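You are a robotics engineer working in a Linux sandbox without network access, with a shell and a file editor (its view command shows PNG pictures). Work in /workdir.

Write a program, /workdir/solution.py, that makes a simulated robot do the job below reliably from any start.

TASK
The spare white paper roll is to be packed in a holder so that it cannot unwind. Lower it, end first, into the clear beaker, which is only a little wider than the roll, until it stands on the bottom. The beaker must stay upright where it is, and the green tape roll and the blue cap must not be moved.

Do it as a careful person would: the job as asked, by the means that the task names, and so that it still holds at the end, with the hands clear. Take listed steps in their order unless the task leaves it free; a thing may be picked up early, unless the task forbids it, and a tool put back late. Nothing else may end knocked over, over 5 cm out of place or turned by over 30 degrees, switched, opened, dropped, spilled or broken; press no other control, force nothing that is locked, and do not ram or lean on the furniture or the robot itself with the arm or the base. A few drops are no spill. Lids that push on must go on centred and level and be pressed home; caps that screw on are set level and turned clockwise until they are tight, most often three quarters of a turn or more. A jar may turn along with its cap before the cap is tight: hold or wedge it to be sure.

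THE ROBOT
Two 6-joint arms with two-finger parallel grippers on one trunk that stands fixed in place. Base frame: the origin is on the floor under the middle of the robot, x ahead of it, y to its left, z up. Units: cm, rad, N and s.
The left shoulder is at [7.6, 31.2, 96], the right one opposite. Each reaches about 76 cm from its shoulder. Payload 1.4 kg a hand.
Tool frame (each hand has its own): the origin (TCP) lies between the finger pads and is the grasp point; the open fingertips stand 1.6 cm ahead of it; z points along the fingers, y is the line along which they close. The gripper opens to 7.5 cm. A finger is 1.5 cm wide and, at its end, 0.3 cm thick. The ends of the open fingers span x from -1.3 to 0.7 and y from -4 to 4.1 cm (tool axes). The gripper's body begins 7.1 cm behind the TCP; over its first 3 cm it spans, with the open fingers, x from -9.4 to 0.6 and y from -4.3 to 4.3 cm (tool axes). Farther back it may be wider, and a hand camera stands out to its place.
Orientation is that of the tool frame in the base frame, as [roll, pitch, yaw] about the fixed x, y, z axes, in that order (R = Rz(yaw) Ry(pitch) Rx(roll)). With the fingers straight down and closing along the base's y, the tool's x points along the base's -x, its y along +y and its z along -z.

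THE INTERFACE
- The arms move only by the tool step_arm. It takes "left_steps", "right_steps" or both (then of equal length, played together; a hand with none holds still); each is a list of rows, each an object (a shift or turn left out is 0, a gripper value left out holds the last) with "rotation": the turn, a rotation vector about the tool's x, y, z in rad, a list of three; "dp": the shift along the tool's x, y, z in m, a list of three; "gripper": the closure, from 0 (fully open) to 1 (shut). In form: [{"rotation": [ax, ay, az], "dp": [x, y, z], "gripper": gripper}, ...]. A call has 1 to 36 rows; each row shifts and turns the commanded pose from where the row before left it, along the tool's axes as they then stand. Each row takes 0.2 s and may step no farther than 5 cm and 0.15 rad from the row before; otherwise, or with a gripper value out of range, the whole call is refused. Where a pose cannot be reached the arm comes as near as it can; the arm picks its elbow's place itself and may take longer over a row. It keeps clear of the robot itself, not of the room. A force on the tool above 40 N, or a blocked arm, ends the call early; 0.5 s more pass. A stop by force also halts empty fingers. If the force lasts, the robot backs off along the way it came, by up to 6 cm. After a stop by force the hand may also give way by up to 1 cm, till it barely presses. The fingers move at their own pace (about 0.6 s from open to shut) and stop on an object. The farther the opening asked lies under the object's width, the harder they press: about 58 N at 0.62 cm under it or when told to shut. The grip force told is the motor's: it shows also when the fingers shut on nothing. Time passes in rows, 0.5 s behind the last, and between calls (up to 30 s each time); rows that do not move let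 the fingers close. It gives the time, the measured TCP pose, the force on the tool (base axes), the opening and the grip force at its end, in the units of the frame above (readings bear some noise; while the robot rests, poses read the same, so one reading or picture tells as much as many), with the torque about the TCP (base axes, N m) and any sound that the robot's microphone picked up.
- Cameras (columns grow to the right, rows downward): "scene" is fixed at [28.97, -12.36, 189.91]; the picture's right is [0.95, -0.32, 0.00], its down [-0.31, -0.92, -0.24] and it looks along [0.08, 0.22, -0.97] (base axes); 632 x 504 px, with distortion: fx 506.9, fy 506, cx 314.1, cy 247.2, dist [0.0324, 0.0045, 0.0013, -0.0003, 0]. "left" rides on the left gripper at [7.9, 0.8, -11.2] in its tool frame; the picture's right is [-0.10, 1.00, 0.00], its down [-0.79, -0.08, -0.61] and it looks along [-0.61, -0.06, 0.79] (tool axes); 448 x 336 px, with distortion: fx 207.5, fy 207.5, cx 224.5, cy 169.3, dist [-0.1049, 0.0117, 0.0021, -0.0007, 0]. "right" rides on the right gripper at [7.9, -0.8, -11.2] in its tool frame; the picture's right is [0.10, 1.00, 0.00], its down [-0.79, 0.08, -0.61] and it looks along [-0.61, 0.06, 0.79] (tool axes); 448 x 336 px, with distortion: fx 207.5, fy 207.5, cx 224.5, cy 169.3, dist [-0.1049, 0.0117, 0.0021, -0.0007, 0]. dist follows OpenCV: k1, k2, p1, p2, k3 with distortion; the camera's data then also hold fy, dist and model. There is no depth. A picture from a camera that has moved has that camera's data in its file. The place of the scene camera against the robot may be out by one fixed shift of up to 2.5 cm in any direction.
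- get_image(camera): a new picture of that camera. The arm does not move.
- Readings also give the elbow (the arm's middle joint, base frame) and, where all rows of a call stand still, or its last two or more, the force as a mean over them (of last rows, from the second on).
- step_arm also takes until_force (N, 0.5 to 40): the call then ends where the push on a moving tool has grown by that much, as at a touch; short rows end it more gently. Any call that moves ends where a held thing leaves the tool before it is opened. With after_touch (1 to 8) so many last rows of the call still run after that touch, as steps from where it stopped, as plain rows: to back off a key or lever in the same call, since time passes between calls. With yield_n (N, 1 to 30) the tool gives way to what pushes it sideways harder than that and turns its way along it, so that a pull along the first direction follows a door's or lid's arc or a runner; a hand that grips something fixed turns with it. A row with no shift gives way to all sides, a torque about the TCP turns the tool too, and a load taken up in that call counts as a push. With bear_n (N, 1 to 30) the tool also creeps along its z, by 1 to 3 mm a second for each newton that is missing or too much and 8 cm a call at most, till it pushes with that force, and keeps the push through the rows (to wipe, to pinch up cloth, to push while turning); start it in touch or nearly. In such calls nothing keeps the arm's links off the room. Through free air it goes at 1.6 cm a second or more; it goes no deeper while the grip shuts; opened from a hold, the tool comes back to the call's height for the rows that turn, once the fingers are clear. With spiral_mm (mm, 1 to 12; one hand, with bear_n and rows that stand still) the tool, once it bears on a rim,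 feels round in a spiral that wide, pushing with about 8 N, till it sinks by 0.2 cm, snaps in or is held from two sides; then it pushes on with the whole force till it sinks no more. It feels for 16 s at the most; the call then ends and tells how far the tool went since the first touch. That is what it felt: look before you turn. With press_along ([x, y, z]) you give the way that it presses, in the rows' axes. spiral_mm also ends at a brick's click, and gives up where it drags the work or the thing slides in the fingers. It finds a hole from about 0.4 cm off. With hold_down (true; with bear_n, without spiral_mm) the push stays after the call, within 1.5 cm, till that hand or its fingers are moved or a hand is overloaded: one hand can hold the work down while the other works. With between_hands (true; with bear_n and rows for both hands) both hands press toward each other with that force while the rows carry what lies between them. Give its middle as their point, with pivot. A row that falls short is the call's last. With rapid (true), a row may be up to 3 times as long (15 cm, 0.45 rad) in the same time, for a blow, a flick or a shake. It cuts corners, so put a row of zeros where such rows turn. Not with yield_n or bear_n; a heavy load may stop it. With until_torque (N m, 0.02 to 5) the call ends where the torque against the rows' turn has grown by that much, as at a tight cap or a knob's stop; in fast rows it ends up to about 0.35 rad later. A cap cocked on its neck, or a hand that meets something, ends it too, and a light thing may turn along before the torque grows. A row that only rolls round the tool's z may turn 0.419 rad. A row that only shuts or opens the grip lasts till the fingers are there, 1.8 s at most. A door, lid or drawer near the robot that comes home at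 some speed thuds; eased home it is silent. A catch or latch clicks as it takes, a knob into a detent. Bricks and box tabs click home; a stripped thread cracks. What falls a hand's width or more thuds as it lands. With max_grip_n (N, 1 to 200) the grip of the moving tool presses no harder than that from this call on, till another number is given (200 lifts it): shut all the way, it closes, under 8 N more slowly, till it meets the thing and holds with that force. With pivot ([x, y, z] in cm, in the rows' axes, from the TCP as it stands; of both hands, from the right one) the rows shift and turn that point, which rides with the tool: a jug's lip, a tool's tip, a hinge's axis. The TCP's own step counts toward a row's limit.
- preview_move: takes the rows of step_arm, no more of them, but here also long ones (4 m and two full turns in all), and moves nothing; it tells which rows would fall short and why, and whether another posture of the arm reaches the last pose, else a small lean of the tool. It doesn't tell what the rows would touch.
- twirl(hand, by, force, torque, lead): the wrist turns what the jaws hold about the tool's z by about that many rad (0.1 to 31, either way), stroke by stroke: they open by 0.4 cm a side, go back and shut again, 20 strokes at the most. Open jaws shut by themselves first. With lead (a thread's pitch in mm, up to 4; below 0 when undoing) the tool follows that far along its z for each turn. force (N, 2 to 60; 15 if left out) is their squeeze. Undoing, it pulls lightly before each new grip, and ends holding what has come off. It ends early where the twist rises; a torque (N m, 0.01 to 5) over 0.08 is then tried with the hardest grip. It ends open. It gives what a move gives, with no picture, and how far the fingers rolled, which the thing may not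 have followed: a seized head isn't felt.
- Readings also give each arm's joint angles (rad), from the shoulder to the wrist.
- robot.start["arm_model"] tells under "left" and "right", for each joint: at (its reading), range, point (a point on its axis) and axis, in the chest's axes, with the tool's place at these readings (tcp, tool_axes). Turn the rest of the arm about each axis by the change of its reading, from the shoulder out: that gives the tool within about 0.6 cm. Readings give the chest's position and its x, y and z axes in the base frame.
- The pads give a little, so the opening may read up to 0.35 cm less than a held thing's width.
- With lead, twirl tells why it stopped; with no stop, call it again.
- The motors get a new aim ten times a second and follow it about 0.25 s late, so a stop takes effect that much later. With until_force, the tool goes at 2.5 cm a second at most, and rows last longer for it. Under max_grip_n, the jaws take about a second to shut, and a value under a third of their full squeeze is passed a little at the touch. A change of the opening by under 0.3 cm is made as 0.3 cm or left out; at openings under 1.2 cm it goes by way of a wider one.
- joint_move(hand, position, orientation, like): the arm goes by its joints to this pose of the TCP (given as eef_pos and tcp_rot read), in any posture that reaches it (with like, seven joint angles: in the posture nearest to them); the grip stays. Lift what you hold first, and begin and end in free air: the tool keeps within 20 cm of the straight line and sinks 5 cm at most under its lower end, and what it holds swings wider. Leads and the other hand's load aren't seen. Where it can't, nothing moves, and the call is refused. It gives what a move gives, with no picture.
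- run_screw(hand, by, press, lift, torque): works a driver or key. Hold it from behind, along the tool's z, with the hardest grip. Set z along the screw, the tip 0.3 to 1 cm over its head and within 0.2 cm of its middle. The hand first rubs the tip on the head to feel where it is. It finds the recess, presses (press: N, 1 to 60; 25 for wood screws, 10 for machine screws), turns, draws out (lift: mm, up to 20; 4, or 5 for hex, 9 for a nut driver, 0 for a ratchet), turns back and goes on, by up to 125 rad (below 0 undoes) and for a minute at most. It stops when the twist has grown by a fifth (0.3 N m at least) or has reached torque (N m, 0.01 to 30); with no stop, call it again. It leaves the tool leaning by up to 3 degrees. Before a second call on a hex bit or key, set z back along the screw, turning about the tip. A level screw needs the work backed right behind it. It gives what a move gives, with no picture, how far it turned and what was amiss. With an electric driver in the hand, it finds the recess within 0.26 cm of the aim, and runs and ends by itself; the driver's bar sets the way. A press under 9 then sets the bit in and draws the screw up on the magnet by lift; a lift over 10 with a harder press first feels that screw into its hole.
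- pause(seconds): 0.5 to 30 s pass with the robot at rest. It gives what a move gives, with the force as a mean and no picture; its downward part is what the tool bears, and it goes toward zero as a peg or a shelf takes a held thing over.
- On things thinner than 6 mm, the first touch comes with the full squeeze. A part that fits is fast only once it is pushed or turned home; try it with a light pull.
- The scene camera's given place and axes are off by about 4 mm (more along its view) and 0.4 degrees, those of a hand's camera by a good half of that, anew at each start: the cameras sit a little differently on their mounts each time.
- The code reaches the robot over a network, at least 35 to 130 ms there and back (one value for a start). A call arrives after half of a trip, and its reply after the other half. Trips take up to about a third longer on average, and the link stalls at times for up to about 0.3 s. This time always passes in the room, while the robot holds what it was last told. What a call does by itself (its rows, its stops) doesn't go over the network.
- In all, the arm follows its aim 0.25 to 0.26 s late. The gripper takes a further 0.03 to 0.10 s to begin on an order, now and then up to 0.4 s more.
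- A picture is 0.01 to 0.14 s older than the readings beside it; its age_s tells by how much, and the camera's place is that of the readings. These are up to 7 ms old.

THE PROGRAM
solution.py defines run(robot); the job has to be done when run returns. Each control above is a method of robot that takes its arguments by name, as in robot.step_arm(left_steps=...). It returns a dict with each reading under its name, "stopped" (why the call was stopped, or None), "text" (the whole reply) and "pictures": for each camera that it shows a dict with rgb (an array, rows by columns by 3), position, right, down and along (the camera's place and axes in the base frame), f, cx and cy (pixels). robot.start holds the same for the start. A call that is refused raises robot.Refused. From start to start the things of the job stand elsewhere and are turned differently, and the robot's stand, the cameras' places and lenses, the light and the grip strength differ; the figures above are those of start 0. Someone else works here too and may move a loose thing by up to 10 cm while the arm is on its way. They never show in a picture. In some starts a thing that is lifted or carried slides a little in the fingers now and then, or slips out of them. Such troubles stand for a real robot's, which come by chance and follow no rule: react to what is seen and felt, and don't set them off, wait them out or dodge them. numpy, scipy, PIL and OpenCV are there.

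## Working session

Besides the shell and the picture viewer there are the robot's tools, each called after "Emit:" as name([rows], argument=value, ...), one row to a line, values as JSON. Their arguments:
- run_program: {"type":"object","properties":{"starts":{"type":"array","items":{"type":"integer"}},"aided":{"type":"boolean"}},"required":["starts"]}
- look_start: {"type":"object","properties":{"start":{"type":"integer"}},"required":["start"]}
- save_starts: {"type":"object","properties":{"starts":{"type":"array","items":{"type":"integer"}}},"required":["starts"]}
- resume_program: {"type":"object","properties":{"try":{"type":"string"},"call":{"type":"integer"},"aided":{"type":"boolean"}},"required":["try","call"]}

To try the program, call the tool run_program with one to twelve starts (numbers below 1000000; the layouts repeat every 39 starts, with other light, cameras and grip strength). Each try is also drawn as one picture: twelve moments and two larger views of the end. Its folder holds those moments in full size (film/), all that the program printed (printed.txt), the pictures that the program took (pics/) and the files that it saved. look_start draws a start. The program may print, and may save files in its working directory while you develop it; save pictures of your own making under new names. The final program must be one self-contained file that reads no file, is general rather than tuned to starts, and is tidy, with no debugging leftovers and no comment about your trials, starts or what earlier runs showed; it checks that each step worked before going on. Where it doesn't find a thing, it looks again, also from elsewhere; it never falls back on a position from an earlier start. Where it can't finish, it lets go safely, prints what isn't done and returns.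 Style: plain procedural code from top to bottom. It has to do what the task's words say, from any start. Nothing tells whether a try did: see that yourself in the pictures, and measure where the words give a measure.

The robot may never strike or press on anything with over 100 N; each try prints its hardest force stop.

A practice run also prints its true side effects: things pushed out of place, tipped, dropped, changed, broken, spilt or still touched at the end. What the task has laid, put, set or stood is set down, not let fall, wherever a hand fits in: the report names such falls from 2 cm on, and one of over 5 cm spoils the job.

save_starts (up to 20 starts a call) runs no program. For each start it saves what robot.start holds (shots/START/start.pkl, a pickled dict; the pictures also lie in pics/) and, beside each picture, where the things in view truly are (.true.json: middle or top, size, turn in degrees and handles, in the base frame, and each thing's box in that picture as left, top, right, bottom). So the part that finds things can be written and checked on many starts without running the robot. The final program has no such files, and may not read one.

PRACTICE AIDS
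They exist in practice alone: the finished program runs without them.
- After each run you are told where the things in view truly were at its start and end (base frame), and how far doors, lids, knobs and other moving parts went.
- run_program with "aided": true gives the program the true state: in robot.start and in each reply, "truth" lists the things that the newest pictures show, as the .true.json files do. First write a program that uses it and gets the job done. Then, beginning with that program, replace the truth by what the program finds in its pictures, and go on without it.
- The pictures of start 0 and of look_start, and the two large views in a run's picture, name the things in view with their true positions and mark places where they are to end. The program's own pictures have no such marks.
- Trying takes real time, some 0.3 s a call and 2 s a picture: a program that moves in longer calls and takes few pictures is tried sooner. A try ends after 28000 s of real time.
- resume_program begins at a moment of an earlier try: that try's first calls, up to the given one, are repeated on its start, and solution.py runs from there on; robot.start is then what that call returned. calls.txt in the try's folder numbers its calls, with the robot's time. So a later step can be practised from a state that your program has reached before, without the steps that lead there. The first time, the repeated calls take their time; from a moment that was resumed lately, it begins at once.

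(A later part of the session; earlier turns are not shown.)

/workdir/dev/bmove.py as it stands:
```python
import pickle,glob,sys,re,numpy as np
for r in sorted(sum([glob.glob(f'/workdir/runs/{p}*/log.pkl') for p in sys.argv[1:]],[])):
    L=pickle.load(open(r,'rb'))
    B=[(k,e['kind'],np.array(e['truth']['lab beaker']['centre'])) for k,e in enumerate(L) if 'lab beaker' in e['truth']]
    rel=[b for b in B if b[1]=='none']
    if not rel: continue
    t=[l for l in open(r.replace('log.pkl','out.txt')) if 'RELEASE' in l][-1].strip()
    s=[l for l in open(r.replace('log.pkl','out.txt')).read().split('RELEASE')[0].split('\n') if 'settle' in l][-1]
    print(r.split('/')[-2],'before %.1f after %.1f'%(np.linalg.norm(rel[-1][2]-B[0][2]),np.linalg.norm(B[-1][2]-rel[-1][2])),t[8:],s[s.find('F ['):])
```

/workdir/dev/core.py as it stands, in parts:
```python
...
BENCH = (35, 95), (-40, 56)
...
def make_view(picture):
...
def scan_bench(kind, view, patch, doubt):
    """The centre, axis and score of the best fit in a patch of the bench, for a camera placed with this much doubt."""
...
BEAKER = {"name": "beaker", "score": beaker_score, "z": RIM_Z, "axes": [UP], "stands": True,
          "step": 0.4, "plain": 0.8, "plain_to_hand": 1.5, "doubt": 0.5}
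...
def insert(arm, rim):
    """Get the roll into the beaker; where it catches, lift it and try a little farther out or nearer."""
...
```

```bash
cd /workdir && cat dev/mont.py; cat > dev/q46.py <<'E'
import sys,json;sys.path.insert(0,'dev')
from core import *
from PIL import Image
import glob
def pic(f):
    j=json.load(open(f[:-4]+'.json')); j['rgb']=np.array(Image.open(f).convert('RGB')); return j
for r in sys.argv[1:]:
    for f in sorted(glob.glob(f'runs/{r}/pics/*_scene.png')):
        p=pic(f)
        if 'position' not in p: print(p.keys()); break
        v=make_view(p)
        print(f, scan_bench(BEAKER,v,BENCH,0.01))
E
python3 dev/q46.py 038_start1036 038_start1031; ls runs/038_start1036/film runs/038_start1031/film; cat runs/038_start1031/calls.txt | tail -32; ls runs/038_start1031/pics | grep png | tail
```

```text
import sys, cv2, numpy as np
def mont(ims, cols, labels=None):
    h=max(i.shape[0] for i in ims); w=max(i.shape[1] for i in ims)
    rows=(len(ims)+cols-1)//cols
    M=np.zeros((rows*h,cols*w,3),np.uint8)
    for k,i in enumerate(ims):
        i=i.copy()
        if labels: cv2.putText(i,str(labels[k]),(3,16),0,0.55,(0,255,255),2)
        M[k//cols*h:k//cols*h+i.shape[0],k%cols*w:k%cols*w+i.shape[1]]=i
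    return M
if __name__=='__main__':
    out=sys.argv[1]; cols=int(sys.argv[2]); sc=float(sys.argv[3])
    ims=[cv2.resize(cv2.imread(f),None,fx=sc,fy=sc,interpolation=cv2.INTER_CUBIC if sc>1 else cv2.INTER_AREA) for f in sys.argv[4:]]
    cv2.imwrite(out,mont(ims,cols,[f[-24:-4] for f in sys.argv[4:]]))
runs/038_start1036/pics/000_scene.png (array([76.26690965, -2.85180062, 99.4998419 ]), array([-2.17730543e-05, -5.83804348e-06,  1.00000000e+00]), np.float64(1.3537632537776723))
runs/038_start1036/pics/016_scene.png (array([76.25093691, -2.85050266, 99.50009284]), array([-1.65612441e-05,  1.46034996e-05,  1.00000000e+00]), np.float64(1.350479812147086))
runs/038_start1036/pics/052_scene.png (array([76.24682534, -2.85329808, 99.50016144]), array([-1.19824597e-05, -3.81593046e-06,  1.00000000e+00]), np.float64(1.337958298870284))
runs/038_start1036/pics/053_scene.png (array([76.26929325, -2.84979349, 99.50014567]), array([-1.90841116e-05, -6.04833013e-06,  1.00000000e+00]), np.float64(1.3411644741269595))
runs/038_start1036/pics/128_scene.png (array([76.2553931 , -2.85016266, 99.50030374]), array([-5.44602127e-06, -5.38582919e-06,  1.00000000e+00]), np.float64(1.3401489790209369))
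runs/038_start1031/pics/000_scene.png (array([57.33423284,  9.62655528, 99.49944174]), array([1.42630446e-05, 2.90368174e-06, 1.00000000e+00]), np.float64(1.2824504961497374))
runs/038_start1031/pics/018_scene.png (array([57.32414386,  9.63589746, 99.50051172]), array([-2.95595872e-05,  4.56975523e-06,  1.00000000e+00]), np.float64(1.2823703763882108))
runs/038_start1031/pics/050_scene.png (array([57.33082166,  9.62354859, 99.49952347]), array([ 2.33728361e-05, -3.07230611e-05,  9.99999999e-01]), np.float64(1.2813014452685612))
runs/038_start1031/pics/051_scene.png (array([57.3302424 ,  9.62424368, 99.50144299]), array([4.72995826e-05, 7.22847670e-05, 9.99999996e-01]), np.float64(1.2767529802239455))
runs/038_start1031/film:
00_0s.png
01_18s.png
02_29s.png
03_48s.png
04_68s.png
05_82s.png
06_111s.png
07_122s.png
08_146s.png
09_173s.png
10_197s.png
11_225s.png

runs/038_start1036/film:
00_0s.png
01_17s.png
02_52s.png
03_76s.png
04_104s.png
05_128s.png
06_164s.png
07_214s.png
08_252s.png
09_301s.png
10_373s.png
11_424s.png
46 164.1 s step_arm
47 164.2 s get_image
48 167.2 s step_arm
49 168.4 s step_arm
50 169.3 s step_arm
51 169.4 s get_image
52 171.8 s step_arm
53 172.9 s step_arm
54 174.9 s step_arm
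55 175.0 s get_image
56 179.0 s step_arm
57 182.0 s step_arm
58 182.0 s get_image
59 186.8 s step_arm
60 186.8 s get_image
61 190.7 s step_arm
62 192.1 s step_arm
63 193.2 s step_arm
64 194.4 s step_arm
65 195.6 s step_arm
66 196.8 s step_arm
67 198.0 s step_arm
68 199.0 s step_arm
69 200.1 s step_arm
70 201.3 s step_arm
71 202.5 s step_arm
72 203.7 s step_arm
73 206.7 s step_arm
74 209.5 s step_arm
75 209.5 s get_image
76 218.2 s step_arm
77 224.5 s step_arm
051_scene.png
055_left.png
059_left.png
064_left.png
066_left.png
071_left.png
076_left.png
079_left.png
082_left.png
099_left.png
```

```bash
cd /workdir && cat > dev/stub.py <<'E'
def run(robot):
    s = robot.start
    for k in s:
        if k.startswith(("left_", "right_")) and any(w in k for w in ("eef", "rot", "force", "width", "joint")): print(k, s[k])
    for cam in ("scene", "left", "right"):
        for t in robot.get_image(camera=cam)["truth"]:
            if t["name"] in ("paper roll", "lab beaker"): print(cam, t["name"], t["centre"], t["yaw"], t["tilt"])
E
cp dev/stub.py solution.py
```

```text
(no output)
```

Emit:
resume_program(try="038_start1036", call=128, aided=true)

```text
start 1036: the program ran to its end; ended at 391 s after 3 calls; force stops 0; side effects: roll is still touched; picture: runs/039_start1036/film.png
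truly, at the start (base frame, cm): paper roll middle [65.4, 19.4, 92.8], turned 120.0 degrees; lab beaker middle [76.2, -3.2, 94.7], turned 55.0 degrees; insulating tape middle [85.6, 22.8, 90.9], turned -118.0 degrees; cap middle [75.5, 26.5, 91.3], turned -90.0 degrees
truly, at the end (base frame, cm): paper roll middle [76.4, -3.2, 97.8], turned 73.0 degrees; lab beaker middle [76.2, -3.2, 94.7], turned 55.0 degrees; insulating tape middle [85.6, 22.8, 90.9], turned -118.0 degrees; cap middle [75.5, 26.5, 91.3], turned -90.0 degrees
left_eef_pos [34.44, 40.17, 114.24]
left_tcp_rot [-3.117, 0.641, -2.77]
left_force [-1.4, -0.4, -0.2]
left_gripper_width 7.5
left_grasp_force 0.1
left_joint angles [-0.353, -0.138, 0.0, 1.361, 1.278, 1.559, 0.016]
right_eef_pos [74.69, -3.21, 102.52]
right_tcp_rot [-2.161, 1.47, -1.784]
right_force [13.4, 6.1, -0.1]
right_gripper_width 5.38
right_grasp_force 54.9
right_joint angles [0.377, 1.04, 0.0, 0.815, -0.227, 1.574, -0.086]
scene paper roll [76.4, -3.2, 97.8] 73.0 180
scene lab beaker [76.2, -3.2, 94.7] 55.0 0
left paper roll [76.4, -3.2, 97.8] 73.0 180
left lab beaker [76.2, -3.2, 94.7] 55.0 0
right paper roll [76.4, -3.2, 97.8] 73.0 180
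right lab beaker [76.2, -3.2, 94.7] 55.0 0
```

Emit:
resume_program(try="038_start1031", call=68, aided=true)

```text
start 1031: the program ran to its end; ended at 199 s after 3 calls; force stops 0; side effects: roll is still touched; picture: runs/040_start1031/film.png
truly, at the start (base frame, cm): paper roll middle [58.2, 21.4, 92.8], turned -84.0 degrees; lab beaker middle [57.8, 9.8, 94.7], turned -163.0 degrees; insulating tape middle [48.9, 28.5, 90.9], turned 115.0 degrees; cap middle [51.0, 41.5, 91.3], turned -90.0 degrees; blue crate middle [55.5, -43.5, 95.2], turned -90.0 degrees
truly, at the end (base frame, cm): paper roll middle [57.4, 9.6, 98.0], turned -96.0 degrees; lab beaker middle [57.8, 9.8, 94.7], turned -163.0 degrees; insulating tape middle [48.9, 28.5, 90.9], turned 115.0 degrees; cap middle [51.0, 41.5, 91.3], turned -90.0 degrees; blue crate middle [55.5, -43.5, 95.2], turned -90.0 degrees
left_eef_pos [57.31, 9.99, 101.0]
left_tcp_rot [-3.09, 0.817, 2.782]
left_force [7.2, -2.6, 1.6]
left_gripper_width 5.36
left_grasp_force 54.9
left_joint angles [0.356, 0.534, 0.0, 1.199, 0.592, 1.517, -0.003]
right_eef_pos [34.63, -39.98, 113.9]
right_tcp_rot [-3.133, 0.609, 2.833]
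right_force [0.9, 0.4, 0.2]
right_gripper_width 7.49
right_grasp_force 0.0
right_joint angles [-0.335, -0.11, 0.0, 1.337, 1.306, 1.566, -0.021]
scene paper roll [57.4, 9.6, 98.0] -96.0 1
scene lab beaker [57.8, 9.8, 94.7] -163.0 0
left paper roll [57.4, 9.6, 98.0] -96.0 1
left lab beaker [57.8, 9.8, 94.7] -163.0 0
right paper roll [57.4, 9.6, 98.0] -96.0 1
right lab beaker [57.8, 9.8, 94.7] -163.0 0
```

```bash
cd /workdir && cat > dev/stub.py <<'E'
def run(robot):
    s = robot.start
    for k in s:
        if k.startswith(("left_", "right_")) and any(w in k for w in ("eef", "force", "width")): print(k, s[k], end="; ")
    print()
    for cam in ("scene", "left", "right"):
        for t in robot.get_image(camera=cam)["truth"]:
            if t["name"] in ("paper roll", "lab beaker") and cam == "scene": print(cam, t["name"], t["centre"], t["yaw"], t["tilt"])
E
cp dev/stub.py solution.py
```

```text
(no output)
```

Emit:
resume_program(try="038_start1036", call=129, aided=true)

```text
start 1036: the program ran to its end; ended at 392 s after 3 calls; force stops 0; side effects: none; picture: runs/041_start1036/film.png
truly, at the start (base frame, cm): paper roll middle [65.4, 19.4, 92.8], turned 120.0 degrees; lab beaker middle [76.2, -3.2, 94.7], turned 55.0 degrees; insulating tape middle [85.6, 22.8, 90.9], turned -118.0 degrees; cap middle [75.5, 26.5, 91.3], turned -90.0 degrees
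truly, at the end (base frame, cm): paper roll middle [77.3, -2.4, 93.2], turned 71.0 degrees; lab beaker middle [76.9, -2.7, 94.7], turned 38.0 degrees; insulating tape middle [85.6, 22.8, 90.9], turned -118.0 degrees; cap middle [75.5, 26.5, 91.3], turned -90.0 degrees
left_eef_pos [34.44, 40.17, 114.24]; left_force [-1.4, -0.4, -0.2]; left_mean force [0.14, 0.12, 0.11]; left_gripper_width 7.5; left_grasp_force 0.1; right_eef_pos [74.78, -3.16, 102.98]; right_force [7.4, 2.9, -0.9]; right_mean force [6.41, 2.98, -0.64]; right_gripper_width 6.17; right_grasp_force 0.0; 
scene paper roll [77.3, -2.4, 93.2] 71.0 180
scene lab beaker [76.9, -2.7, 94.7] 38.0 0
```

Emit:
resume_program(try="038_start1031", call=69, aided=true)

```text
start 1031: the program ran to its end; ended at 200 s after 3 calls; force stops 0; side effects: none; picture: runs/042_start1031/film.png
truly, at the start (base frame, cm): paper roll middle [58.2, 21.4, 92.8], turned -84.0 degrees; lab beaker middle [57.8, 9.8, 94.7], turned -163.0 degrees; insulating tape middle [48.9, 28.5, 90.9], turned 115.0 degrees; cap middle [51.0, 41.5, 91.3], turned -90.0 degrees; blue crate middle [55.5, -43.5, 95.2], turned -90.0 degrees
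truly, at the end (base frame, cm): lab beaker middle [58.0, 9.2, 94.7], turned -175.0 degrees; insulating tape middle [48.9, 28.5, 90.9], turned 115.0 degrees; cap middle [51.0, 41.5, 91.3], turned -90.0 degrees; blue crate middle [55.5, -43.5, 95.2], turned -90.0 degrees
left_eef_pos [57.5, 9.92, 101.15]; left_force [4.7, -1.6, 0.5]; left_mean force [4.28, -1.36, 0.2]; left_gripper_width 6.16; left_grasp_force 0.0; right_eef_pos [34.62, -39.96, 113.9]; right_force [1.2, -0.3, 1.0]; right_mean force [0.74, -0.34, 0.45]; right_gripper_width 7.49; right_grasp_force 0.0; 
scene paper roll [57.8, 9.0, 93.2] -98.0 0
scene lab beaker [58.0, 9.2, 94.7] -175.0 0
```

```bash
cd /workdir && cp dev/core.py solution.py && python3 dev/bmove.py 01 02 03 2>&1 | cut -c1-230
```

```text
Traceback (most recent call last):
  File "/workdir/dev/bmove.py", line 7, in <module>
    t=[l for l in open(r.replace('log.pkl','out.txt')) if 'RELEASE' in l][-1].strip()
                  ~~~~^^^^^^^^^^^^^^^^^^^^^^^^^^^^^^^^
FileNotFoundError: [Errno 2] No such file or directory: '/workdir/runs/010_start0/out.txt'
```

```bash
cd /workdir && cat > dev/q47.py <<'E'
import pickle,glob,sys,re,os,numpy as np
rows=[]
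for r in sorted(glob.glob('/workdir/runs/0[123]*/log.pkl')):
    if not os.path.exists(r.replace('log.pkl','out.txt')): continue
    try: L=pickle.load(open(r,'rb'))
    except Exception: continue
    B=[(k,e['kind'],np.array(e['truth']['lab beaker']['centre']),e['truth']['lab beaker']['yaw'],e) for k,e in enumerate(L) if 'lab beaker' in e['truth']]
    rel=[b for b in B if b[1]=='none']
    if not rel or 'paper roll' not in rel[-1][4]['truth'] or B[-1][0]==rel[-1][0]: continue
    e=rel[-1][4];ro=e['truth']['paper roll'];bk=e['truth']['lab beaker']
    y=np.radians(bk['yaw']);bc=np.array(bk['centre'])+[.2*np.cos(y),.2*np.sin(y),0]
    off=np.array(ro['centre'])-bc
    h=e['held'];pitch=np.degrees(np.arctan2(-h[1][2],-h[1][0]));depth=5.7/2-(np.array([.55,0,1.6])-h[0])@h[1]
    rows.append((np.linalg.norm(B[-1][2]-rel[-1][2]),r.split('/')[-2],np.linalg.norm(rel[-1][2]-B[0][2]),B[-1][3]-rel[-1][3],ro['centre'][2]-93.25,np.linalg.norm(off[:2]),min(ro['tilt'],180-ro['tilt']),pitch,depth,ro['centre'][2]+2.85-depth-99.5,ro['tilt']>90))
for x in sorted(rows,reverse=True): print('after %.2f %s before %.2f dyaw %.0f fall %.2f off %.2f tilt %.0f pitch %.0f depth %.2f tipgap %.2f flipped %s'%x)
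E
python3 dev/q47.py
```

```text
after 0.72 019_start50 before 0.00 dyaw -8 fall 4.35 off 0.26 tilt 1 pitch 15 depth 1.03 tipgap -0.08 flipped True
after 0.68 028_start64 before 0.52 dyaw -22 fall 4.65 off 0.42 tilt 0 pitch 38 depth 1.06 tipgap 0.19 flipped False
after 0.63 023_start42 before 0.00 dyaw -7 fall 4.55 off 0.08 tilt 1 pitch 11 depth 1.20 tipgap -0.05 flipped True
after 0.61 030_start72 before 0.00 dyaw -13 fall 4.65 off 0.19 tilt 1 pitch 38 depth 1.15 tipgap 0.10 flipped False
after 0.57 019_start56 before 0.00 dyaw -5 fall 4.45 off 0.04 tilt 2 pitch 44 depth 1.20 tipgap -0.15 flipped False
after 0.57 014_start8 before 0.00 dyaw -7 fall 4.35 off 0.02 tilt 3 pitch 44 depth 1.35 tipgap -0.40 flipped False
after 0.54 015_start35 before 0.00 dyaw -3 fall 4.65 off 0.04 tilt 0 pitch 42 depth 1.42 tipgap -0.17 flipped False
after 0.50 014_start27 before 0.00 dyaw -11 fall 3.85 off 0.12 tilt 0 pitch 33 depth 0.80 tipgap -0.35 flipped False
after 0.45 030_start87 before 0.00 dyaw 11 fall 4.75 off 0.13 tilt 0 pitch 25 depth 1.19 tipgap 0.16 flipped True
after 0.45 015_start25 before 0.00 dyaw -5 fall 4.75 off 0.17 tilt 2 pitch 36 depth 1.32 tipgap 0.03 flipped False
after 0.42 014_start1 before 0.00 dyaw 0 fall 4.55 off 0.08 tilt 1 pitch 27 depth 1.40 tipgap -0.25 flipped True
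after 0.42 015_start10 before 0.14 dyaw -1 fall 4.25 off 0.20 tilt 2 pitch 43 depth 1.08 tipgap -0.23 flipped False
after 0.41 018_start3 before 0.10 dyaw -3 fall 4.25 off 0.21 tilt 1 pitch 13 depth 0.97 tipgap -0.12 flipped True
after 0.41 028_start68 before 0.52 dyaw -14 fall 4.95 off 0.43 tilt 1 pitch 32 depth 1.22 tipgap 0.33 flipped True
after 0.41 016_start22 before 0.00 dyaw 8 fall 4.55 off 0.19 tilt 1 pitch 6 depth 1.03 tipgap 0.12 flipped True
after 0.37 014_start9 before 0.10 dyaw 5 fall 4.45 off 0.09 tilt 3 pitch 26 depth 1.26 tipgap -0.21 flipped True
after 0.33 018_start20 before 0.10 dyaw 0 fall 6.75 off 0.65 tilt 11 pitch 1 depth 1.06 tipgap 2.29 flipped True
after 0.30 028_start66 before 0.17 dyaw 5 fall 4.65 off 0.30 tilt 1 pitch 33 depth 1.12 tipgap 0.13 flipped True
after 0.24 019_start60 before 0.10 dyaw -2 fall 4.65 off 0.12 tilt 0 pitch 28 depth 1.34 tipgap -0.09 flipped True
after 0.22 030_start84 before 0.00 dyaw 0 fall 4.35 off 0.17 tilt 0 pitch 27 depth 0.86 tipgap 0.09 flipped True
after 0.14 029_start78 before 0.00 dyaw 1 fall 4.85 off 0.20 tilt 2 pitch 44 depth 1.03 tipgap 0.42 flipped False
after 0.14 014_start7 before 0.14 dyaw -2 fall 4.65 off 0.33 tilt 6 pitch 35 depth 0.85 tipgap 0.40 flipped True
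after 0.14 019_start52 before 0.00 dyaw 0 fall 4.85 off 0.07 tilt 1 pitch 36 depth 1.56 tipgap -0.11 flipped True
after 0.10 014_start6 before 0.00 dyaw 0 fall 4.75 off 0.28 tilt 2 pitch 25 depth 1.45 tipgap -0.10 flipped True
after 0.10 029_start70 before 0.00 dyaw 0 fall 4.95 off 0.07 tilt 2 pitch 44 depth 1.09 tipgap 0.46 flipped False
after 0.10 023_start44 before 0.00 dyaw 1 fall 4.85 off 0.19 tilt 2 pitch 31 depth 1.15 tipgap 0.30 flipped True
after 0.10 013_start12 before 0.00 dyaw 0 fall 4.85 off 0.13 tilt 1 pitch -1 depth 1.06 tipgap 0.39 flipped True
after 0.10 013_start5 before 0.10 dyaw 0 fall 4.85 off 0.18 tilt 1 pitch 31 depth 1.48 tipgap -0.03 flipped True
after 0.10 016_start28 before 0.00 dyaw -1 fall 4.45 off 0.24 tilt 3 pitch -2 depth 0.88 tipgap 0.17 flipped True
after 0.10 030_start91 before 0.00 dyaw 0 fall 4.65 off 0.13 tilt 4 pitch 37 depth 1.33 tipgap -0.08 flipped True
after 0.10 033_start98 before 0.10 dyaw 0 fall 6.85 off 0.62 tilt 12 pitch 2 depth 1.02 tipgap 2.43 flipped True
after 0.10 033_start124 before 0.00 dyaw 0 fall 5.05 off 0.23 tilt 1 pitch 33 depth 1.30 tipgap 0.35 flipped True
after 0.10 030_start86 before 0.00 dyaw 0 fall 4.75 off 0.09 tilt 2 pitch 43 depth 1.13 tipgap 0.22 flipped False
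after 0.10 027_start67 before 0.37 dyaw 0 fall 4.35 off 0.33 tilt 1 pitch 7 depth 0.87 tipgap 0.08 flipped True
after 0.10 018_start14 before 0.14 dyaw 0 fall 4.75 off 0.33 tilt 2 pitch -1 depth 1.01 tipgap 0.34 flipped True
after 0.10 015_start1 before 0.10 dyaw 0 fall 4.45 off 0.14 tilt 2 pitch 26 depth 1.19 tipgap -0.14 flipped True
after 0.10 013_start4 before 0.10 dyaw 0 fall 3.95 off 0.14 tilt 1 pitch 41 depth 1.06 tipgap -0.51 flipped False
after 0.00 037_start42 before 0.00 dyaw 0 fall 4.75 off 0.25 tilt 1 pitch 12 depth 1.14 tipgap 0.21 flipped True
after 0.00 037_start1017 before 0.00 dyaw 0 fall 4.85 off 0.16 tilt 1 pitch 11 depth 1.17 tipgap 0.28 flipped True
after 0.00 033_start92 before 0.00 dyaw 0 fall 4.25 off 0.29 tilt 0 pitch 1 depth 0.79 tipgap 0.06 flipped True
after 0.00 033_start120 before 0.10 dyaw 0 fall 3.85 off 0.17 tilt 1 pitch 10 depth 0.28 tipgap 0.17 flipped True
after 0.00 033_start118 before 0.10 dyaw 0 fall 4.75 off 0.08 tilt 1 pitch 30 depth 1.06 tipgap 0.29 flipped True
after 0.00 033_start117 before 0.00 dyaw 0 fall 5.15 off 0.06 tilt 1 pitch 34 depth 1.26 tipgap 0.49 flipped True
after 0.00 033_start102 before 0.00 dyaw 0 fall 4.75 off 0.17 tilt 0 pitch 42 depth 1.12 tipgap 0.23 flipped False
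after 0.00 032_start81 before 0.00 dyaw 0 fall 4.85 off 0.22 tilt 1 pitch 12 depth 1.21 tipgap 0.24 flipped True
after 0.00 030_start90 before 0.00 dyaw 0 fall 4.55 off 0.13 tilt 0 pitch 2 depth 1.04 tipgap 0.11 flipped True
after 0.00 030_start89 before 0.10 dyaw 0 fall 4.95 off 0.29 tilt 1 pitch 23 depth 1.16 tipgap 0.39 flipped True
after 0.00 030_start88 before 0.00 dyaw 0 fall 4.65 off 0.12 tilt 0 pitch 41 depth 1.00 tipgap 0.25 flipped False
after 0.00 030_start85 before 0.00 dyaw 0 fall 4.75 off 0.17 tilt 0 pitch 34 depth 1.26 tipgap 0.09 flipped True
after 0.00 030_start83 before 0.00 dyaw 0 fall 5.15 off 0.11 tilt 1 pitch 31 depth 1.24 tipgap 0.51 flipped True
after 0.00 030_start82 before 0.00 dyaw 1 fall 4.65 off 0.10 tilt 0 pitch 41 depth 1.11 tipgap 0.14 flipped False
after 0.00 029_start80 before 0.00 dyaw 0 fall 4.75 off 0.28 tilt 3 pitch 25 depth 1.07 tipgap 0.28 flipped True
after 0.00 029_start79 before 0.00 dyaw 0 fall 5.05 off 0.12 tilt 1 pitch 27 depth 1.37 tipgap 0.28 flipped True
after 0.00 029_start77 before 0.00 dyaw 0 fall 4.95 off 0.10 tilt 1 pitch 28 depth 1.24 tipgap 0.31 flipped True
after 0.00 029_start76 before 0.00 dyaw 0 fall 4.65 off 0.27 tilt 1 pitch 26 depth 1.13 tipgap 0.12 flipped True
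after 0.00 029_start75 before 0.00 dyaw 0 fall 4.95 off 0.12 tilt 2 pitch 44 depth 1.30 tipgap 0.25 flipped False
after 0.00 029_start74 before 0.00 dyaw 0 fall 4.45 off 0.10 tilt 2 pitch 43 depth 0.78 tipgap 0.27 flipped False
after 0.00 029_start73 before 0.00 dyaw 0 fall 5.15 off 0.24 tilt 1 pitch 33 depth 1.27 tipgap 0.48 flipped True
after 0.00 029_start72 before 0.10 dyaw 0 fall 5.05 off 0.18 tilt 7 pitch 56 depth 2.54 tipgap -0.89 flipped False
after 0.00 029_start71 before 0.00 dyaw -1 fall 4.85 off 0.27 tilt 1 pitch 32 depth 1.08 tipgap 0.37 flipped True
after 0.00 029_start59 before 0.00 dyaw 0 fall 7.05 off 0.48 tilt 11 pitch -3 depth 1.08 tipgap 2.57 flipped True
after 0.00 028_start69 before 0.14 dyaw 0 fall 4.55 off 0.33 tilt 0 pitch 12 depth 0.83 tipgap 0.32 flipped True
after 0.00 028_start65 before 0.10 dyaw 0 fall 3.85 off 0.30 tilt 1 pitch 41 depth 0.34 tipgap 0.11 flipped False
after 0.00 023_start57 before 0.00 dyaw 0 fall 4.65 off 0.32 tilt 1 pitch 8 depth 1.14 tipgap 0.11 flipped True
after 0.00 023_start53 before 0.00 dyaw 0 fall 4.65 off 0.22 tilt 1 pitch 1 depth 1.01 tipgap 0.24 flipped True
after 0.00 023_start3 before 0.00 dyaw 0 fall 5.05 off 0.32 tilt 0 pitch 24 depth 1.31 tipgap 0.34 flipped True
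after 0.00 023_start20 before 0.10 dyaw 0 fall 6.85 off 0.65 tilt 12 pitch 0 depth 0.97 tipgap 2.48 flipped True
after 0.00 019_start62 before 0.00 dyaw 0 fall 4.55 off 0.10 tilt 1 pitch 44 depth 1.23 tipgap -0.08 flipped False
after 0.00 019_start44 before 0.00 dyaw 0 fall 4.75 off 0.03 tilt 1 pitch 33 depth 1.29 tipgap 0.06 flipped True
after 0.00 019_start43 before 0.00 dyaw 0 fall 4.55 off 0.14 tilt 1 pitch 41 depth 1.29 tipgap -0.14 flipped False
after 0.00 018_start30 before 0.00 dyaw 0 fall 4.85 off 0.15 tilt 1 pitch 11 depth 1.34 tipgap 0.11 flipped True
after 0.00 016_start7 before 0.00 dyaw 0 fall 4.95 off 0.33 tilt 2 pitch 37 depth 1.47 tipgap 0.08 flipped True
after 0.00 016_start14 before 0.00 dyaw 0 fall 4.85 off 0.15 tilt 0 pitch -0 depth 1.01 tipgap 0.44 flipped True
after 0.00 016_start12 before 0.00 dyaw 0 fall 4.95 off 0.21 tilt 1 pitch 1 depth 1.32 tipgap 0.23 flipped True
after 0.00 015_start3 before 0.00 dyaw 0 fall 4.65 off 0.34 tilt 1 pitch 14 depth 1.24 tipgap 0.01 flipped True
after 0.00 014_start3 before 0.00 dyaw 0 fall 4.65 off 0.28 tilt 1 pitch 12 depth 1.12 tipgap 0.13 flipped True
after 0.00 014_start28 before 0.00 dyaw 0 fall 4.55 off 0.11 tilt 1 pitch 2 depth 1.05 tipgap 0.10 flipped True
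after 0.00 014_start14 before 0.00 dyaw 0 fall 4.75 off 0.12 tilt 2 pitch 2 depth 1.01 tipgap 0.34 flipped True
after 0.00 014_start0 before 0.00 dyaw 0 fall 4.65 off 0.20 tilt 1 pitch 41 depth 1.50 tipgap -0.25 flipped False
```

```bash
cd /workdir && cat > dev/stub2.py <<'E'
import numpy as np
from scipy.spatial.transform import Rotation
VARIANT = "@V@"
def run(robot):
    s = robot.start
    h = "left" if s["left_gripper_width"] < 6 else "right"
    def show(tag, r):
        T = {t["name"]: t for t in robot.get_image(camera="scene")["truth"]}
        print(tag, r[h + "_eef_pos"], r[h + "_force"], r[h + "_gripper_width"], [(T[n]["centre"], T[n]["yaw"], T[n]["tilt"]) for n in ("paper roll", "lab beaker") if n in T])
    R = Rotation.from_euler("xyz", s[h + "_tcp_rot"]).as_matrix()
    step = lambda rows, **k: robot.step_arm(**{h + "_steps": rows}, **k)
    show("start", s)
    up, width = map(float, VARIANT.split(","))
    if up: show("raised", step([{"dp": (R.T @ [0, 0, up / 200]).tolist()}] * 2 + [{}]))
    show("opened", step([{"gripper": 1 - width / 7.5}, {}]))
E
sed 's/@V@/0,6.2/' dev/stub2.py > solution.py
```

```text
(no output)
```

Emit:
resume_program(try="038_start1036", call=128, aided=true)

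```text
start 1036: the program ran to its end; ended at 392 s after 3 calls; force stops 0; side effects: none; picture: runs/043_start1036/film.png
truly, at the start (base frame, cm): paper roll middle [65.4, 19.4, 92.8], turned 120.0 degrees; lab beaker middle [76.2, -3.2, 94.7], turned 55.0 degrees; insulating tape middle [85.6, 22.8, 90.9], turned -118.0 degrees; cap middle [75.5, 26.5, 91.3], turned -90.0 degrees
truly, at the end (base frame, cm): paper roll middle [77.0, -2.4, 93.2], turned 75.0 degrees; lab beaker middle [76.7, -2.6, 94.7], turned 38.0 degrees; insulating tape middle [85.6, 22.8, 90.9], turned -118.0 degrees; cap middle [75.5, 26.5, 91.3], turned -90.0 degrees
start [74.69, -3.21, 102.52] [13.4, 6.1, -0.1] 5.38 [([76.4, -3.2, 97.8], 73.0, 180), ([76.2, -3.2, 94.7], 55.0, 0)]
opened [74.77, -3.15, 102.94] [5.5, 3.7, -1.0] 6.17 [([77.0, -2.4, 93.2], 75.0, 180), ([76.7, -2.6, 94.7], 38.0, 0)]
```

Emit:
resume_program(try="038_start1031", call=68, aided=true)

```text
start 1031: the program ran to its end; ended at 200 s after 3 calls; force stops 0; side effects: none; picture: runs/044_start1031/film.png
truly, at the start (base frame, cm): paper roll middle [58.2, 21.4, 92.8], turned -84.0 degrees; lab beaker middle [57.8, 9.8, 94.7], turned -163.0 degrees; insulating tape middle [48.9, 28.5, 90.9], turned 115.0 degrees; cap middle [51.0, 41.5, 91.3], turned -90.0 degrees; blue crate middle [55.5, -43.5, 95.2], turned -90.0 degrees
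truly, at the end (base frame, cm): paper roll middle [58.1, 9.7, 93.2], turned -98.0 degrees; lab beaker middle [58.0, 9.7, 94.7], turned -170.0 degrees; insulating tape middle [48.9, 28.5, 90.9], turned 115.0 degrees; cap middle [51.0, 41.5, 91.3], turned -90.0 degrees; blue crate middle [55.5, -43.5, 95.2], turned -90.0 degrees
start [57.31, 9.99, 101.0] [7.2, -2.6, 1.6] 5.36 [([57.4, 9.6, 98.0], -96.0, 1), ([57.8, 9.8, 94.7], -163.0, 0)]
opened [57.53, 9.91, 101.16] [5.1, -1.5, 0.4] 6.16 [([58.1, 9.7, 93.2], -98.0, 0), ([58.0, 9.7, 94.7], -170.0, 0)]
```

```bash
cd /workdir && sed 's/@V@/0,5.8/' dev/stub2.py > solution.py
```

```text
(no output)
```

Emit:
resume_program(try="038_start1036", call=128, aided=true)

```text
start 1036: the program ran to its end; ended at 392 s after 3 calls; force stops 0; side effects: none; picture: runs/045_start1036/film.png
truly, at the start (base frame, cm): paper roll middle [65.4, 19.4, 92.8], turned 120.0 degrees; lab beaker middle [76.2, -3.2, 94.7], turned 55.0 degrees; insulating tape middle [85.6, 22.8, 90.9], turned -118.0 degrees; cap middle [75.5, 26.5, 91.3], turned -90.0 degrees
truly, at the end (base frame, cm): paper roll middle [77.0, -2.4, 93.2], turned 75.0 degrees; lab beaker middle [76.7, -2.6, 94.7], turned 38.0 degrees; insulating tape middle [85.6, 22.8, 90.9], turned -118.0 degrees; cap middle [75.5, 26.5, 91.3], turned -90.0 degrees
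start [74.69, -3.21, 102.52] [13.4, 6.1, -0.1] 5.38 [([76.4, -3.2, 97.8], 73.0, 180), ([76.2, -3.2, 94.7], 55.0, 0)]
opened [74.77, -3.15, 102.94] [5.5, 3.7, -1.0] 5.78 [([77.0, -2.4, 93.2], 75.0, 180), ([76.7, -2.6, 94.7], 38.0, 0)]
```

Emit:
resume_program(try="038_start1031", call=68, aided=true)

```text
start 1031: the program ran to its end; ended at 200 s after 3 calls; force stops 0; side effects: none; picture: runs/046_start1031/film.png
truly, at the start (base frame, cm): paper roll middle [58.2, 21.4, 92.8], turned -84.0 degrees; lab beaker middle [57.8, 9.8, 94.7], turned -163.0 degrees; insulating tape middle [48.9, 28.5, 90.9], turned 115.0 degrees; cap middle [51.0, 41.5, 91.3], turned -90.0 degrees; blue crate middle [55.5, -43.5, 95.2], turned -90.0 degrees
truly, at the end (base frame, cm): paper roll middle [58.1, 9.7, 93.2], turned -98.0 degrees; lab beaker middle [58.0, 9.7, 94.7], turned -170.0 degrees; insulating tape middle [48.9, 28.5, 90.9], turned 115.0 degrees; cap middle [51.0, 41.5, 91.3], turned -90.0 degrees; blue crate middle [55.5, -43.5, 95.2], turned -90.0 degrees
start [57.31, 9.99, 101.0] [7.2, -2.6, 1.6] 5.36 [([57.4, 9.6, 98.0], -96.0, 1), ([57.8, 9.8, 94.7], -163.0, 0)]
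opened [57.53, 9.91, 101.16] [5.1, -1.5, 0.4] 5.78 [([58.1, 9.7, 93.2], -98.0, 0), ([58.0, 9.7, 94.7], -170.0, 0)]
```

```bash
cd /workdir && sed 's/@V@/1.0,6.2/' dev/stub2.py > solution.py
```

```text
(no output)
```

Emit:
resume_program(try="038_start1036", call=128, aided=true)

```text
start 1036: the program ran to its end; ended at 394 s after 5 calls; force stops 0; side effects: none; picture: runs/047_start1036/film.png
truly, at the start (base frame, cm): paper roll middle [65.4, 19.4, 92.8], turned 120.0 degrees; lab beaker middle [76.2, -3.2, 94.7], turned 55.0 degrees; insulating tape middle [85.6, 22.8, 90.9], turned -118.0 degrees; cap middle [75.5, 26.5, 91.3], turned -90.0 degrees
truly, at the end (base frame, cm): paper roll middle [76.4, -3.2, 93.2], turned 73.0 degrees; lab beaker middle [76.2, -3.2, 94.7], turned 55.0 degrees; insulating tape middle [85.6, 22.8, 90.9], turned -118.0 degrees; cap middle [75.5, 26.5, 91.3], turned -90.0 degrees
start [74.69, -3.21, 102.52] [13.4, 6.1, -0.1] 5.38 [([76.4, -3.2, 97.8], 73.0, 180), ([76.2, -3.2, 94.7], 55.0, 0)]
raised [74.62, -3.18, 103.05] [-0.9, -0.7, -3.1] 5.38 [([76.4, -3.2, 98.4], 73.0, 180), ([76.2, -3.2, 94.7], 55.0, 0)]
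opened [74.64, -3.21, 103.21] [-1.1, 0.2, -2.7] 6.17 [([76.4, -3.2, 93.2], 73.0, 180), ([76.2, -3.2, 94.7], 55.0, 0)]
```

Emit:
resume_program(try="038_start1031", call=68, aided=true)

```text
start 1031: the program ran to its end; ended at 201 s after 5 calls; force stops 0; side effects: none; picture: runs/048_start1031/film.png
truly, at the start (base frame, cm): paper roll middle [58.2, 21.4, 92.8], turned -84.0 degrees; lab beaker middle [57.8, 9.8, 94.7], turned -163.0 degrees; insulating tape middle [48.9, 28.5, 90.9], turned 115.0 degrees; cap middle [51.0, 41.5, 91.3], turned -90.0 degrees; blue crate middle [55.5, -43.5, 95.2], turned -90.0 degrees
truly, at the end (base frame, cm): paper roll middle [57.3, 9.7, 93.2], turned -96.0 degrees; lab beaker middle [57.7, 9.7, 94.7], turned -163.0 degrees; insulating tape middle [48.9, 28.5, 90.9], turned 115.0 degrees; cap middle [51.0, 41.5, 91.3], turned -90.0 degrees; blue crate middle [55.5, -43.5, 95.2], turned -90.0 degrees
start [57.31, 9.99, 101.0] [7.2, -2.6, 1.6] 5.36 [([57.4, 9.6, 98.0], -96.0, 1), ([57.8, 9.8, 94.7], -163.0, 0)]
raised [57.29, 9.99, 101.58] [0.9, 0.1, -3.8] 5.36 [([57.4, 9.6, 98.6], -96.0, 1), ([57.8, 9.8, 94.7], -163.0, 0)]
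opened [57.25, 9.99, 101.84] [-0.1, -0.2, -1.6] 6.16 [([57.3, 9.7, 93.2], -96.0, 0), ([57.7, 9.7, 94.7], -163.0, 0)]
```

```bash
cd /workdir && sed 's/@V@/0.5,6.2/' dev/stub2.py > solution.py
```

```text
(no output)
```

Emit:
resume_program(try="038_start1036", call=128, aided=true)

```text
start 1036: the program ran to its end; ended at 394 s after 5 calls; force stops 0; side effects: none; picture: runs/049_start1036/film.png
truly, at the start (base frame, cm): paper roll middle [65.4, 19.4, 92.8], turned 120.0 degrees; lab beaker middle [76.2, -3.2, 94.7], turned 55.0 degrees; insulating tape middle [85.6, 22.8, 90.9], turned -118.0 degrees; cap middle [75.5, 26.5, 91.3], turned -90.0 degrees
truly, at the end (base frame, cm): paper roll middle [76.3, -4.0, 93.2], turned 73.0 degrees; lab beaker middle [76.2, -3.8, 94.7], turned 65.0 degrees; insulating tape middle [85.6, 22.8, 90.9], turned -118.0 degrees; cap middle [75.5, 26.5, 91.3], turned -90.0 degrees
start [74.69, -3.21, 102.52] [13.4, 6.1, -0.1] 5.38 [([76.4, -3.2, 97.8], 73.0, 180), ([76.2, -3.2, 94.7], 55.0, 0)]
raised [74.66, -3.2, 102.54] [-0.6, 0.6, -3.3] 5.38 [([76.3, -3.2, 97.9], 73.0, 180), ([76.2, -3.2, 94.7], 55.0, 0)]
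opened [74.72, -3.19, 103.66] [0.5, 0.5, -1.7] 6.17 [([76.3, -4.0, 93.2], 73.0, 180), ([76.2, -3.8, 94.7], 65.0, 0)]
```

Emit:
resume_program(try="038_start1031", call=68, aided=true)

```text
start 1031: the program ran to its end; ended at 202 s after 5 calls; force stops 0; side effects: none; picture: runs/050_start1031/film.png
truly, at the start (base frame, cm): paper roll middle [58.2, 21.4, 92.8], turned -84.0 degrees; lab beaker middle [57.8, 9.8, 94.7], turned -163.0 degrees; insulating tape middle [48.9, 28.5, 90.9], turned 115.0 degrees; cap middle [51.0, 41.5, 91.3], turned -90.0 degrees; blue crate middle [55.5, -43.5, 95.2], turned -90.0 degrees
truly, at the end (base frame, cm): paper roll middle [57.3, 9.7, 93.2], turned -96.0 degrees; lab beaker middle [57.8, 9.8, 94.7], turned -163.0 degrees; insulating tape middle [48.9, 28.5, 90.9], turned 115.0 degrees; cap middle [51.0, 41.5, 91.3], turned -90.0 degrees; blue crate middle [55.5, -43.5, 95.2], turned -90.0 degrees
start [57.31, 9.99, 101.0] [7.2, -2.6, 1.6] 5.36 [([57.4, 9.6, 98.0], -96.0, 1), ([57.8, 9.8, 94.7], -163.0, 0)]
raised [57.3, 9.98, 101.16] [0.4, 0.3, -4.0] 5.36 [([57.4, 9.6, 98.2], -96.0, 1), ([57.8, 9.8, 94.7], -163.0, 0)]
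opened [57.4, 9.92, 101.77] [0.8, -0.5, -0.6] 6.16 [([57.3, 9.7, 93.2], -96.0, 0), ([57.8, 9.8, 94.7], -163.0, 0)]
```

```bash
cd /workdir && sed 's/@V@/0.7,6.2/' dev/stub2.py > solution.py
```

```text
(no output)
```

Emit:
resume_program(try="038_start1036", call=128, aided=true)

```text
start 1036: the program ran to its end; ended at 394 s after 5 calls; force stops 0; side effects: none; picture: runs/051_start1036/film.png
truly, at the start (base frame, cm): paper roll middle [65.4, 19.4, 92.8], turned 120.0 degrees; lab beaker middle [76.2, -3.2, 94.7], turned 55.0 degrees; insulating tape middle [85.6, 22.8, 90.9], turned -118.0 degrees; cap middle [75.5, 26.5, 91.3], turned -90.0 degrees
truly, at the end (base frame, cm): paper roll middle [76.4, -3.2, 93.2], turned 73.0 degrees; lab beaker middle [76.2, -3.2, 94.7], turned 55.0 degrees; insulating tape middle [85.6, 22.8, 90.9], turned -118.0 degrees; cap middle [75.5, 26.5, 91.3], turned -90.0 degrees
start [74.69, -3.21, 102.52] [13.4, 6.1, -0.1] 5.38 [([76.4, -3.2, 97.8], 73.0, 180), ([76.2, -3.2, 94.7], 55.0, 0)]
raised [74.64, -3.21, 102.71] [-1.1, -0.7, -3.1] 5.38 [([76.4, -3.2, 98.0], 73.0, 180), ([76.2, -3.2, 94.7], 55.0, 0)]
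opened [74.66, -3.21, 102.88] [-0.5, 0.5, -2.7] 6.17 [([76.4, -3.2, 93.2], 73.0, 180), ([76.2, -3.2, 94.7], 55.0, 0)]
```

Emit:
resume_program(try="038_start1031", call=68, aided=true)

```text
start 1031: the program ran to its end; ended at 201 s after 5 calls; force stops 0; side effects: none; picture: runs/052_start1031/film.png
truly, at the start (base frame, cm): paper roll middle [58.2, 21.4, 92.8], turned -84.0 degrees; lab beaker middle [57.8, 9.8, 94.7], turned -163.0 degrees; insulating tape middle [48.9, 28.5, 90.9], turned 115.0 degrees; cap middle [51.0, 41.5, 91.3], turned -90.0 degrees; blue crate middle [55.5, -43.5, 95.2], turned -90.0 degrees
truly, at the end (base frame, cm): paper roll middle [57.2, 9.8, 93.2], turned -96.0 degrees; lab beaker middle [57.7, 9.8, 94.7], turned -163.0 degrees; insulating tape middle [48.9, 28.5, 90.9], turned 115.0 degrees; cap middle [51.0, 41.5, 91.3], turned -90.0 degrees; blue crate middle [55.5, -43.5, 95.2], turned -90.0 degrees
start [57.31, 9.99, 101.0] [7.2, -2.6, 1.6] 5.36 [([57.4, 9.6, 98.0], -96.0, 1), ([57.8, 9.8, 94.7], -163.0, 0)]
raised [57.3, 9.98, 101.41] [0.5, 0.2, -3.8] 5.36 [([57.4, 9.6, 98.5], -96.0, 1), ([57.8, 9.8, 94.7], -163.0, 0)]
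opened [57.34, 9.96, 101.84] [1.1, -0.6, -0.6] 6.16 [([57.2, 9.8, 93.2], -96.0, 0), ([57.7, 9.8, 94.7], -163.0, 0)]
```

```bash
cd /workdir && sed 's/@V@/0.85,6.2/' dev/stub2.py > solution.py
```

```text
(no output)
```

Emit:
resume_program(try="038_start1036", call=128, aided=true)

```text
start 1036: the program ran to its end; ended at 394 s after 5 calls; force stops 0; side effects: none; picture: runs/053_start1036/film.png
truly, at the start (base frame, cm): paper roll middle [65.4, 19.4, 92.8], turned 120.0 degrees; lab beaker middle [76.2, -3.2, 94.7], turned 55.0 degrees; insulating tape middle [85.6, 22.8, 90.9], turned -118.0 degrees; cap middle [75.5, 26.5, 91.3], turned -90.0 degrees
truly, at the end (base frame, cm): paper roll middle [76.4, -3.2, 93.2], turned 73.0 degrees; lab beaker middle [76.2, -3.2, 94.7], turned 55.0 degrees; insulating tape middle [85.6, 22.8, 90.9], turned -118.0 degrees; cap middle [75.5, 26.5, 91.3], turned -90.0 degrees
start [74.69, -3.21, 102.52] [13.4, 6.1, -0.1] 5.38 [([76.4, -3.2, 97.8], 73.0, 180), ([76.2, -3.2, 94.7], 55.0, 0)]
raised [74.63, -3.18, 102.83] [-7.7, -3.5, -4.0] 5.38 [([76.4, -3.2, 98.2], 73.0, 180), ([76.2, -3.2, 94.7], 55.0, 0)]
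opened [74.66, -3.21, 103.03] [-1.1, 0.3, -2.8] 6.17 [([76.4, -3.2, 93.2], 73.0, 180), ([76.2, -3.2, 94.7], 55.0, 0)]
```

Emit:
resume_program(try="038_start1031", call=68, aided=true)

```text
start 1031: the program ran to its end; ended at 202 s after 5 calls; force stops 0; side effects: none; picture: runs/054_start1031/film.png
truly, at the start (base frame, cm): paper roll middle [58.2, 21.4, 92.8], turned -84.0 degrees; lab beaker middle [57.8, 9.8, 94.7], turned -163.0 degrees; insulating tape middle [48.9, 28.5, 90.9], turned 115.0 degrees; cap middle [51.0, 41.5, 91.3], turned -90.0 degrees; blue crate middle [55.5, -43.5, 95.2], turned -90.0 degrees
truly, at the end (base frame, cm): paper roll middle [57.3, 9.7, 93.2], turned -96.0 degrees; lab beaker middle [57.8, 9.8, 94.7], turned -163.0 degrees; insulating tape middle [48.9, 28.5, 90.9], turned 115.0 degrees; cap middle [51.0, 41.5, 91.3], turned -90.0 degrees; blue crate middle [55.5, -43.5, 95.2], turned -90.0 degrees
start [57.31, 9.99, 101.0] [7.2, -2.6, 1.6] 5.36 [([57.4, 9.6, 98.0], -96.0, 1), ([57.8, 9.8, 94.7], -163.0, 0)]
raised [57.3, 9.98, 101.51] [0.7, 0.2, -3.8] 5.36 [([57.4, 9.6, 98.6], -96.0, 1), ([57.8, 9.8, 94.7], -163.0, 0)]
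opened [57.26, 9.99, 101.83] [-0.2, -0.2, -1.5] 6.16 [([57.3, 9.7, 93.2], -96.0, 0), ([57.8, 9.8, 94.7], -163.0, 0)]
```

```bash
cd /workdir && sed 's/@V@/0.3,6.2/' dev/stub2.py > solution.py
```

```text
(no output)
```

Emit:
resume_program(try="038_start1036", call=128, aided=true)

```text
start 1036: the program ran to its end; ended at 394 s after 5 calls; force stops 0; side effects: none; picture: runs/055_start1036/film.png
truly, at the start (base frame, cm): paper roll middle [65.4, 19.4, 92.8], turned 120.0 degrees; lab beaker middle [76.2, -3.2, 94.7], turned 55.0 degrees; insulating tape middle [85.6, 22.8, 90.9], turned -118.0 degrees; cap middle [75.5, 26.5, 91.3], turned -90.0 degrees
truly, at the end (base frame, cm): paper roll middle [77.1, -3.0, 93.2], turned 70.0 degrees; lab beaker middle [76.8, -3.2, 94.7], turned 49.0 degrees; insulating tape middle [85.6, 22.8, 90.9], turned -118.0 degrees; cap middle [75.5, 26.5, 91.3], turned -90.0 degrees
start [74.69, -3.21, 102.52] [13.4, 6.1, -0.1] 5.38 [([76.4, -3.2, 97.8], 73.0, 180), ([76.2, -3.2, 94.7], 55.0, 0)]
raised [74.67, -3.2, 102.49] [2.7, 1.9, -2.4] 5.38 [([76.4, -3.2, 97.8], 73.0, 180), ([76.2, -3.2, 94.7], 55.0, 0)]
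opened [74.7, -3.14, 103.28] [3.6, 1.8, -1.1] 6.17 [([77.1, -3.0, 93.2], 70.0, 180), ([76.8, -3.2, 94.7], 49.0, 0)]
```

Emit:
resume_program(try="038_start1031", call=68, aided=true)

```text
start 1031: the program ran to its end; ended at 202 s after 5 calls; force stops 0; side effects: none; picture: runs/056_start1031/film.png
truly, at the start (base frame, cm): paper roll middle [58.2, 21.4, 92.8], turned -84.0 degrees; lab beaker middle [57.8, 9.8, 94.7], turned -163.0 degrees; insulating tape middle [48.9, 28.5, 90.9], turned 115.0 degrees; cap middle [51.0, 41.5, 91.3], turned -90.0 degrees; blue crate middle [55.5, -43.5, 95.2], turned -90.0 degrees
truly, at the end (base frame, cm): paper roll middle [57.3, 9.7, 93.2], turned -96.0 degrees; lab beaker middle [57.8, 9.8, 94.7], turned -163.0 degrees; insulating tape middle [48.9, 28.5, 90.9], turned 115.0 degrees; cap middle [51.0, 41.5, 91.3], turned -90.0 degrees; blue crate middle [55.5, -43.5, 95.2], turned -90.0 degrees
start [57.31, 9.99, 101.0] [7.2, -2.6, 1.6] 5.36 [([57.4, 9.6, 98.0], -96.0, 1), ([57.8, 9.8, 94.7], -163.0, 0)]
raised [57.32, 9.97, 101.07] [3.7, -0.9, -2.0] 5.36 [([57.4, 9.6, 98.1], -96.0, 1), ([57.8, 9.8, 94.7], -163.0, 0)]
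opened [57.43, 9.92, 101.54] [3.2, -1.4, 0.6] 6.16 [([57.3, 9.7, 93.2], -96.0, 0), ([57.8, 9.8, 94.7], -163.0, 0)]
```

```bash
cd /workdir && cat > dev/stub3.py <<'E'
import numpy as np
from scipy.spatial.transform import Rotation
def run(robot):
    s = robot.start
    h = "left" if s["left_gripper_width"] < 6 else "right"
    def show(tag, r):
        T = {t["name"]: t for t in robot.get_image(camera="scene")["truth"]}
        print(tag, r["time"], r[h + "_eef_pos"], r[h + "_gripper_width"], r[h + "_grasp_force"], r["stopped"] if "stopped" in r else "", [(T[n]["centre"], T[n]["yaw"], T[n]["tilt"]) for n in ("paper roll", "lab beaker") if n in T])
    R = Rotation.from_euler("xyz", s[h + "_tcp_rot"]).as_matrix()
    step = lambda rows, **k: robot.step_arm(**{h + "_steps": rows}, **k)
    show("start", s)
    show("raised", step([{"dp": (R.T @ [0, 0, 0.75 / 200]).tolist()}] * 2 + [{}]))
    for n in (8, 4, 2, 1.5, 1, 1, 1):
        show(f"grip {n}", step([{"gripper": 1}] + [{}] * 6, max_grip_n=n))
    show("opened", step([{"gripper": 1 - 6.2 / 7.5}, {}]))
E
cp dev/stub3.py solution.py
```

```text
(no output)
```

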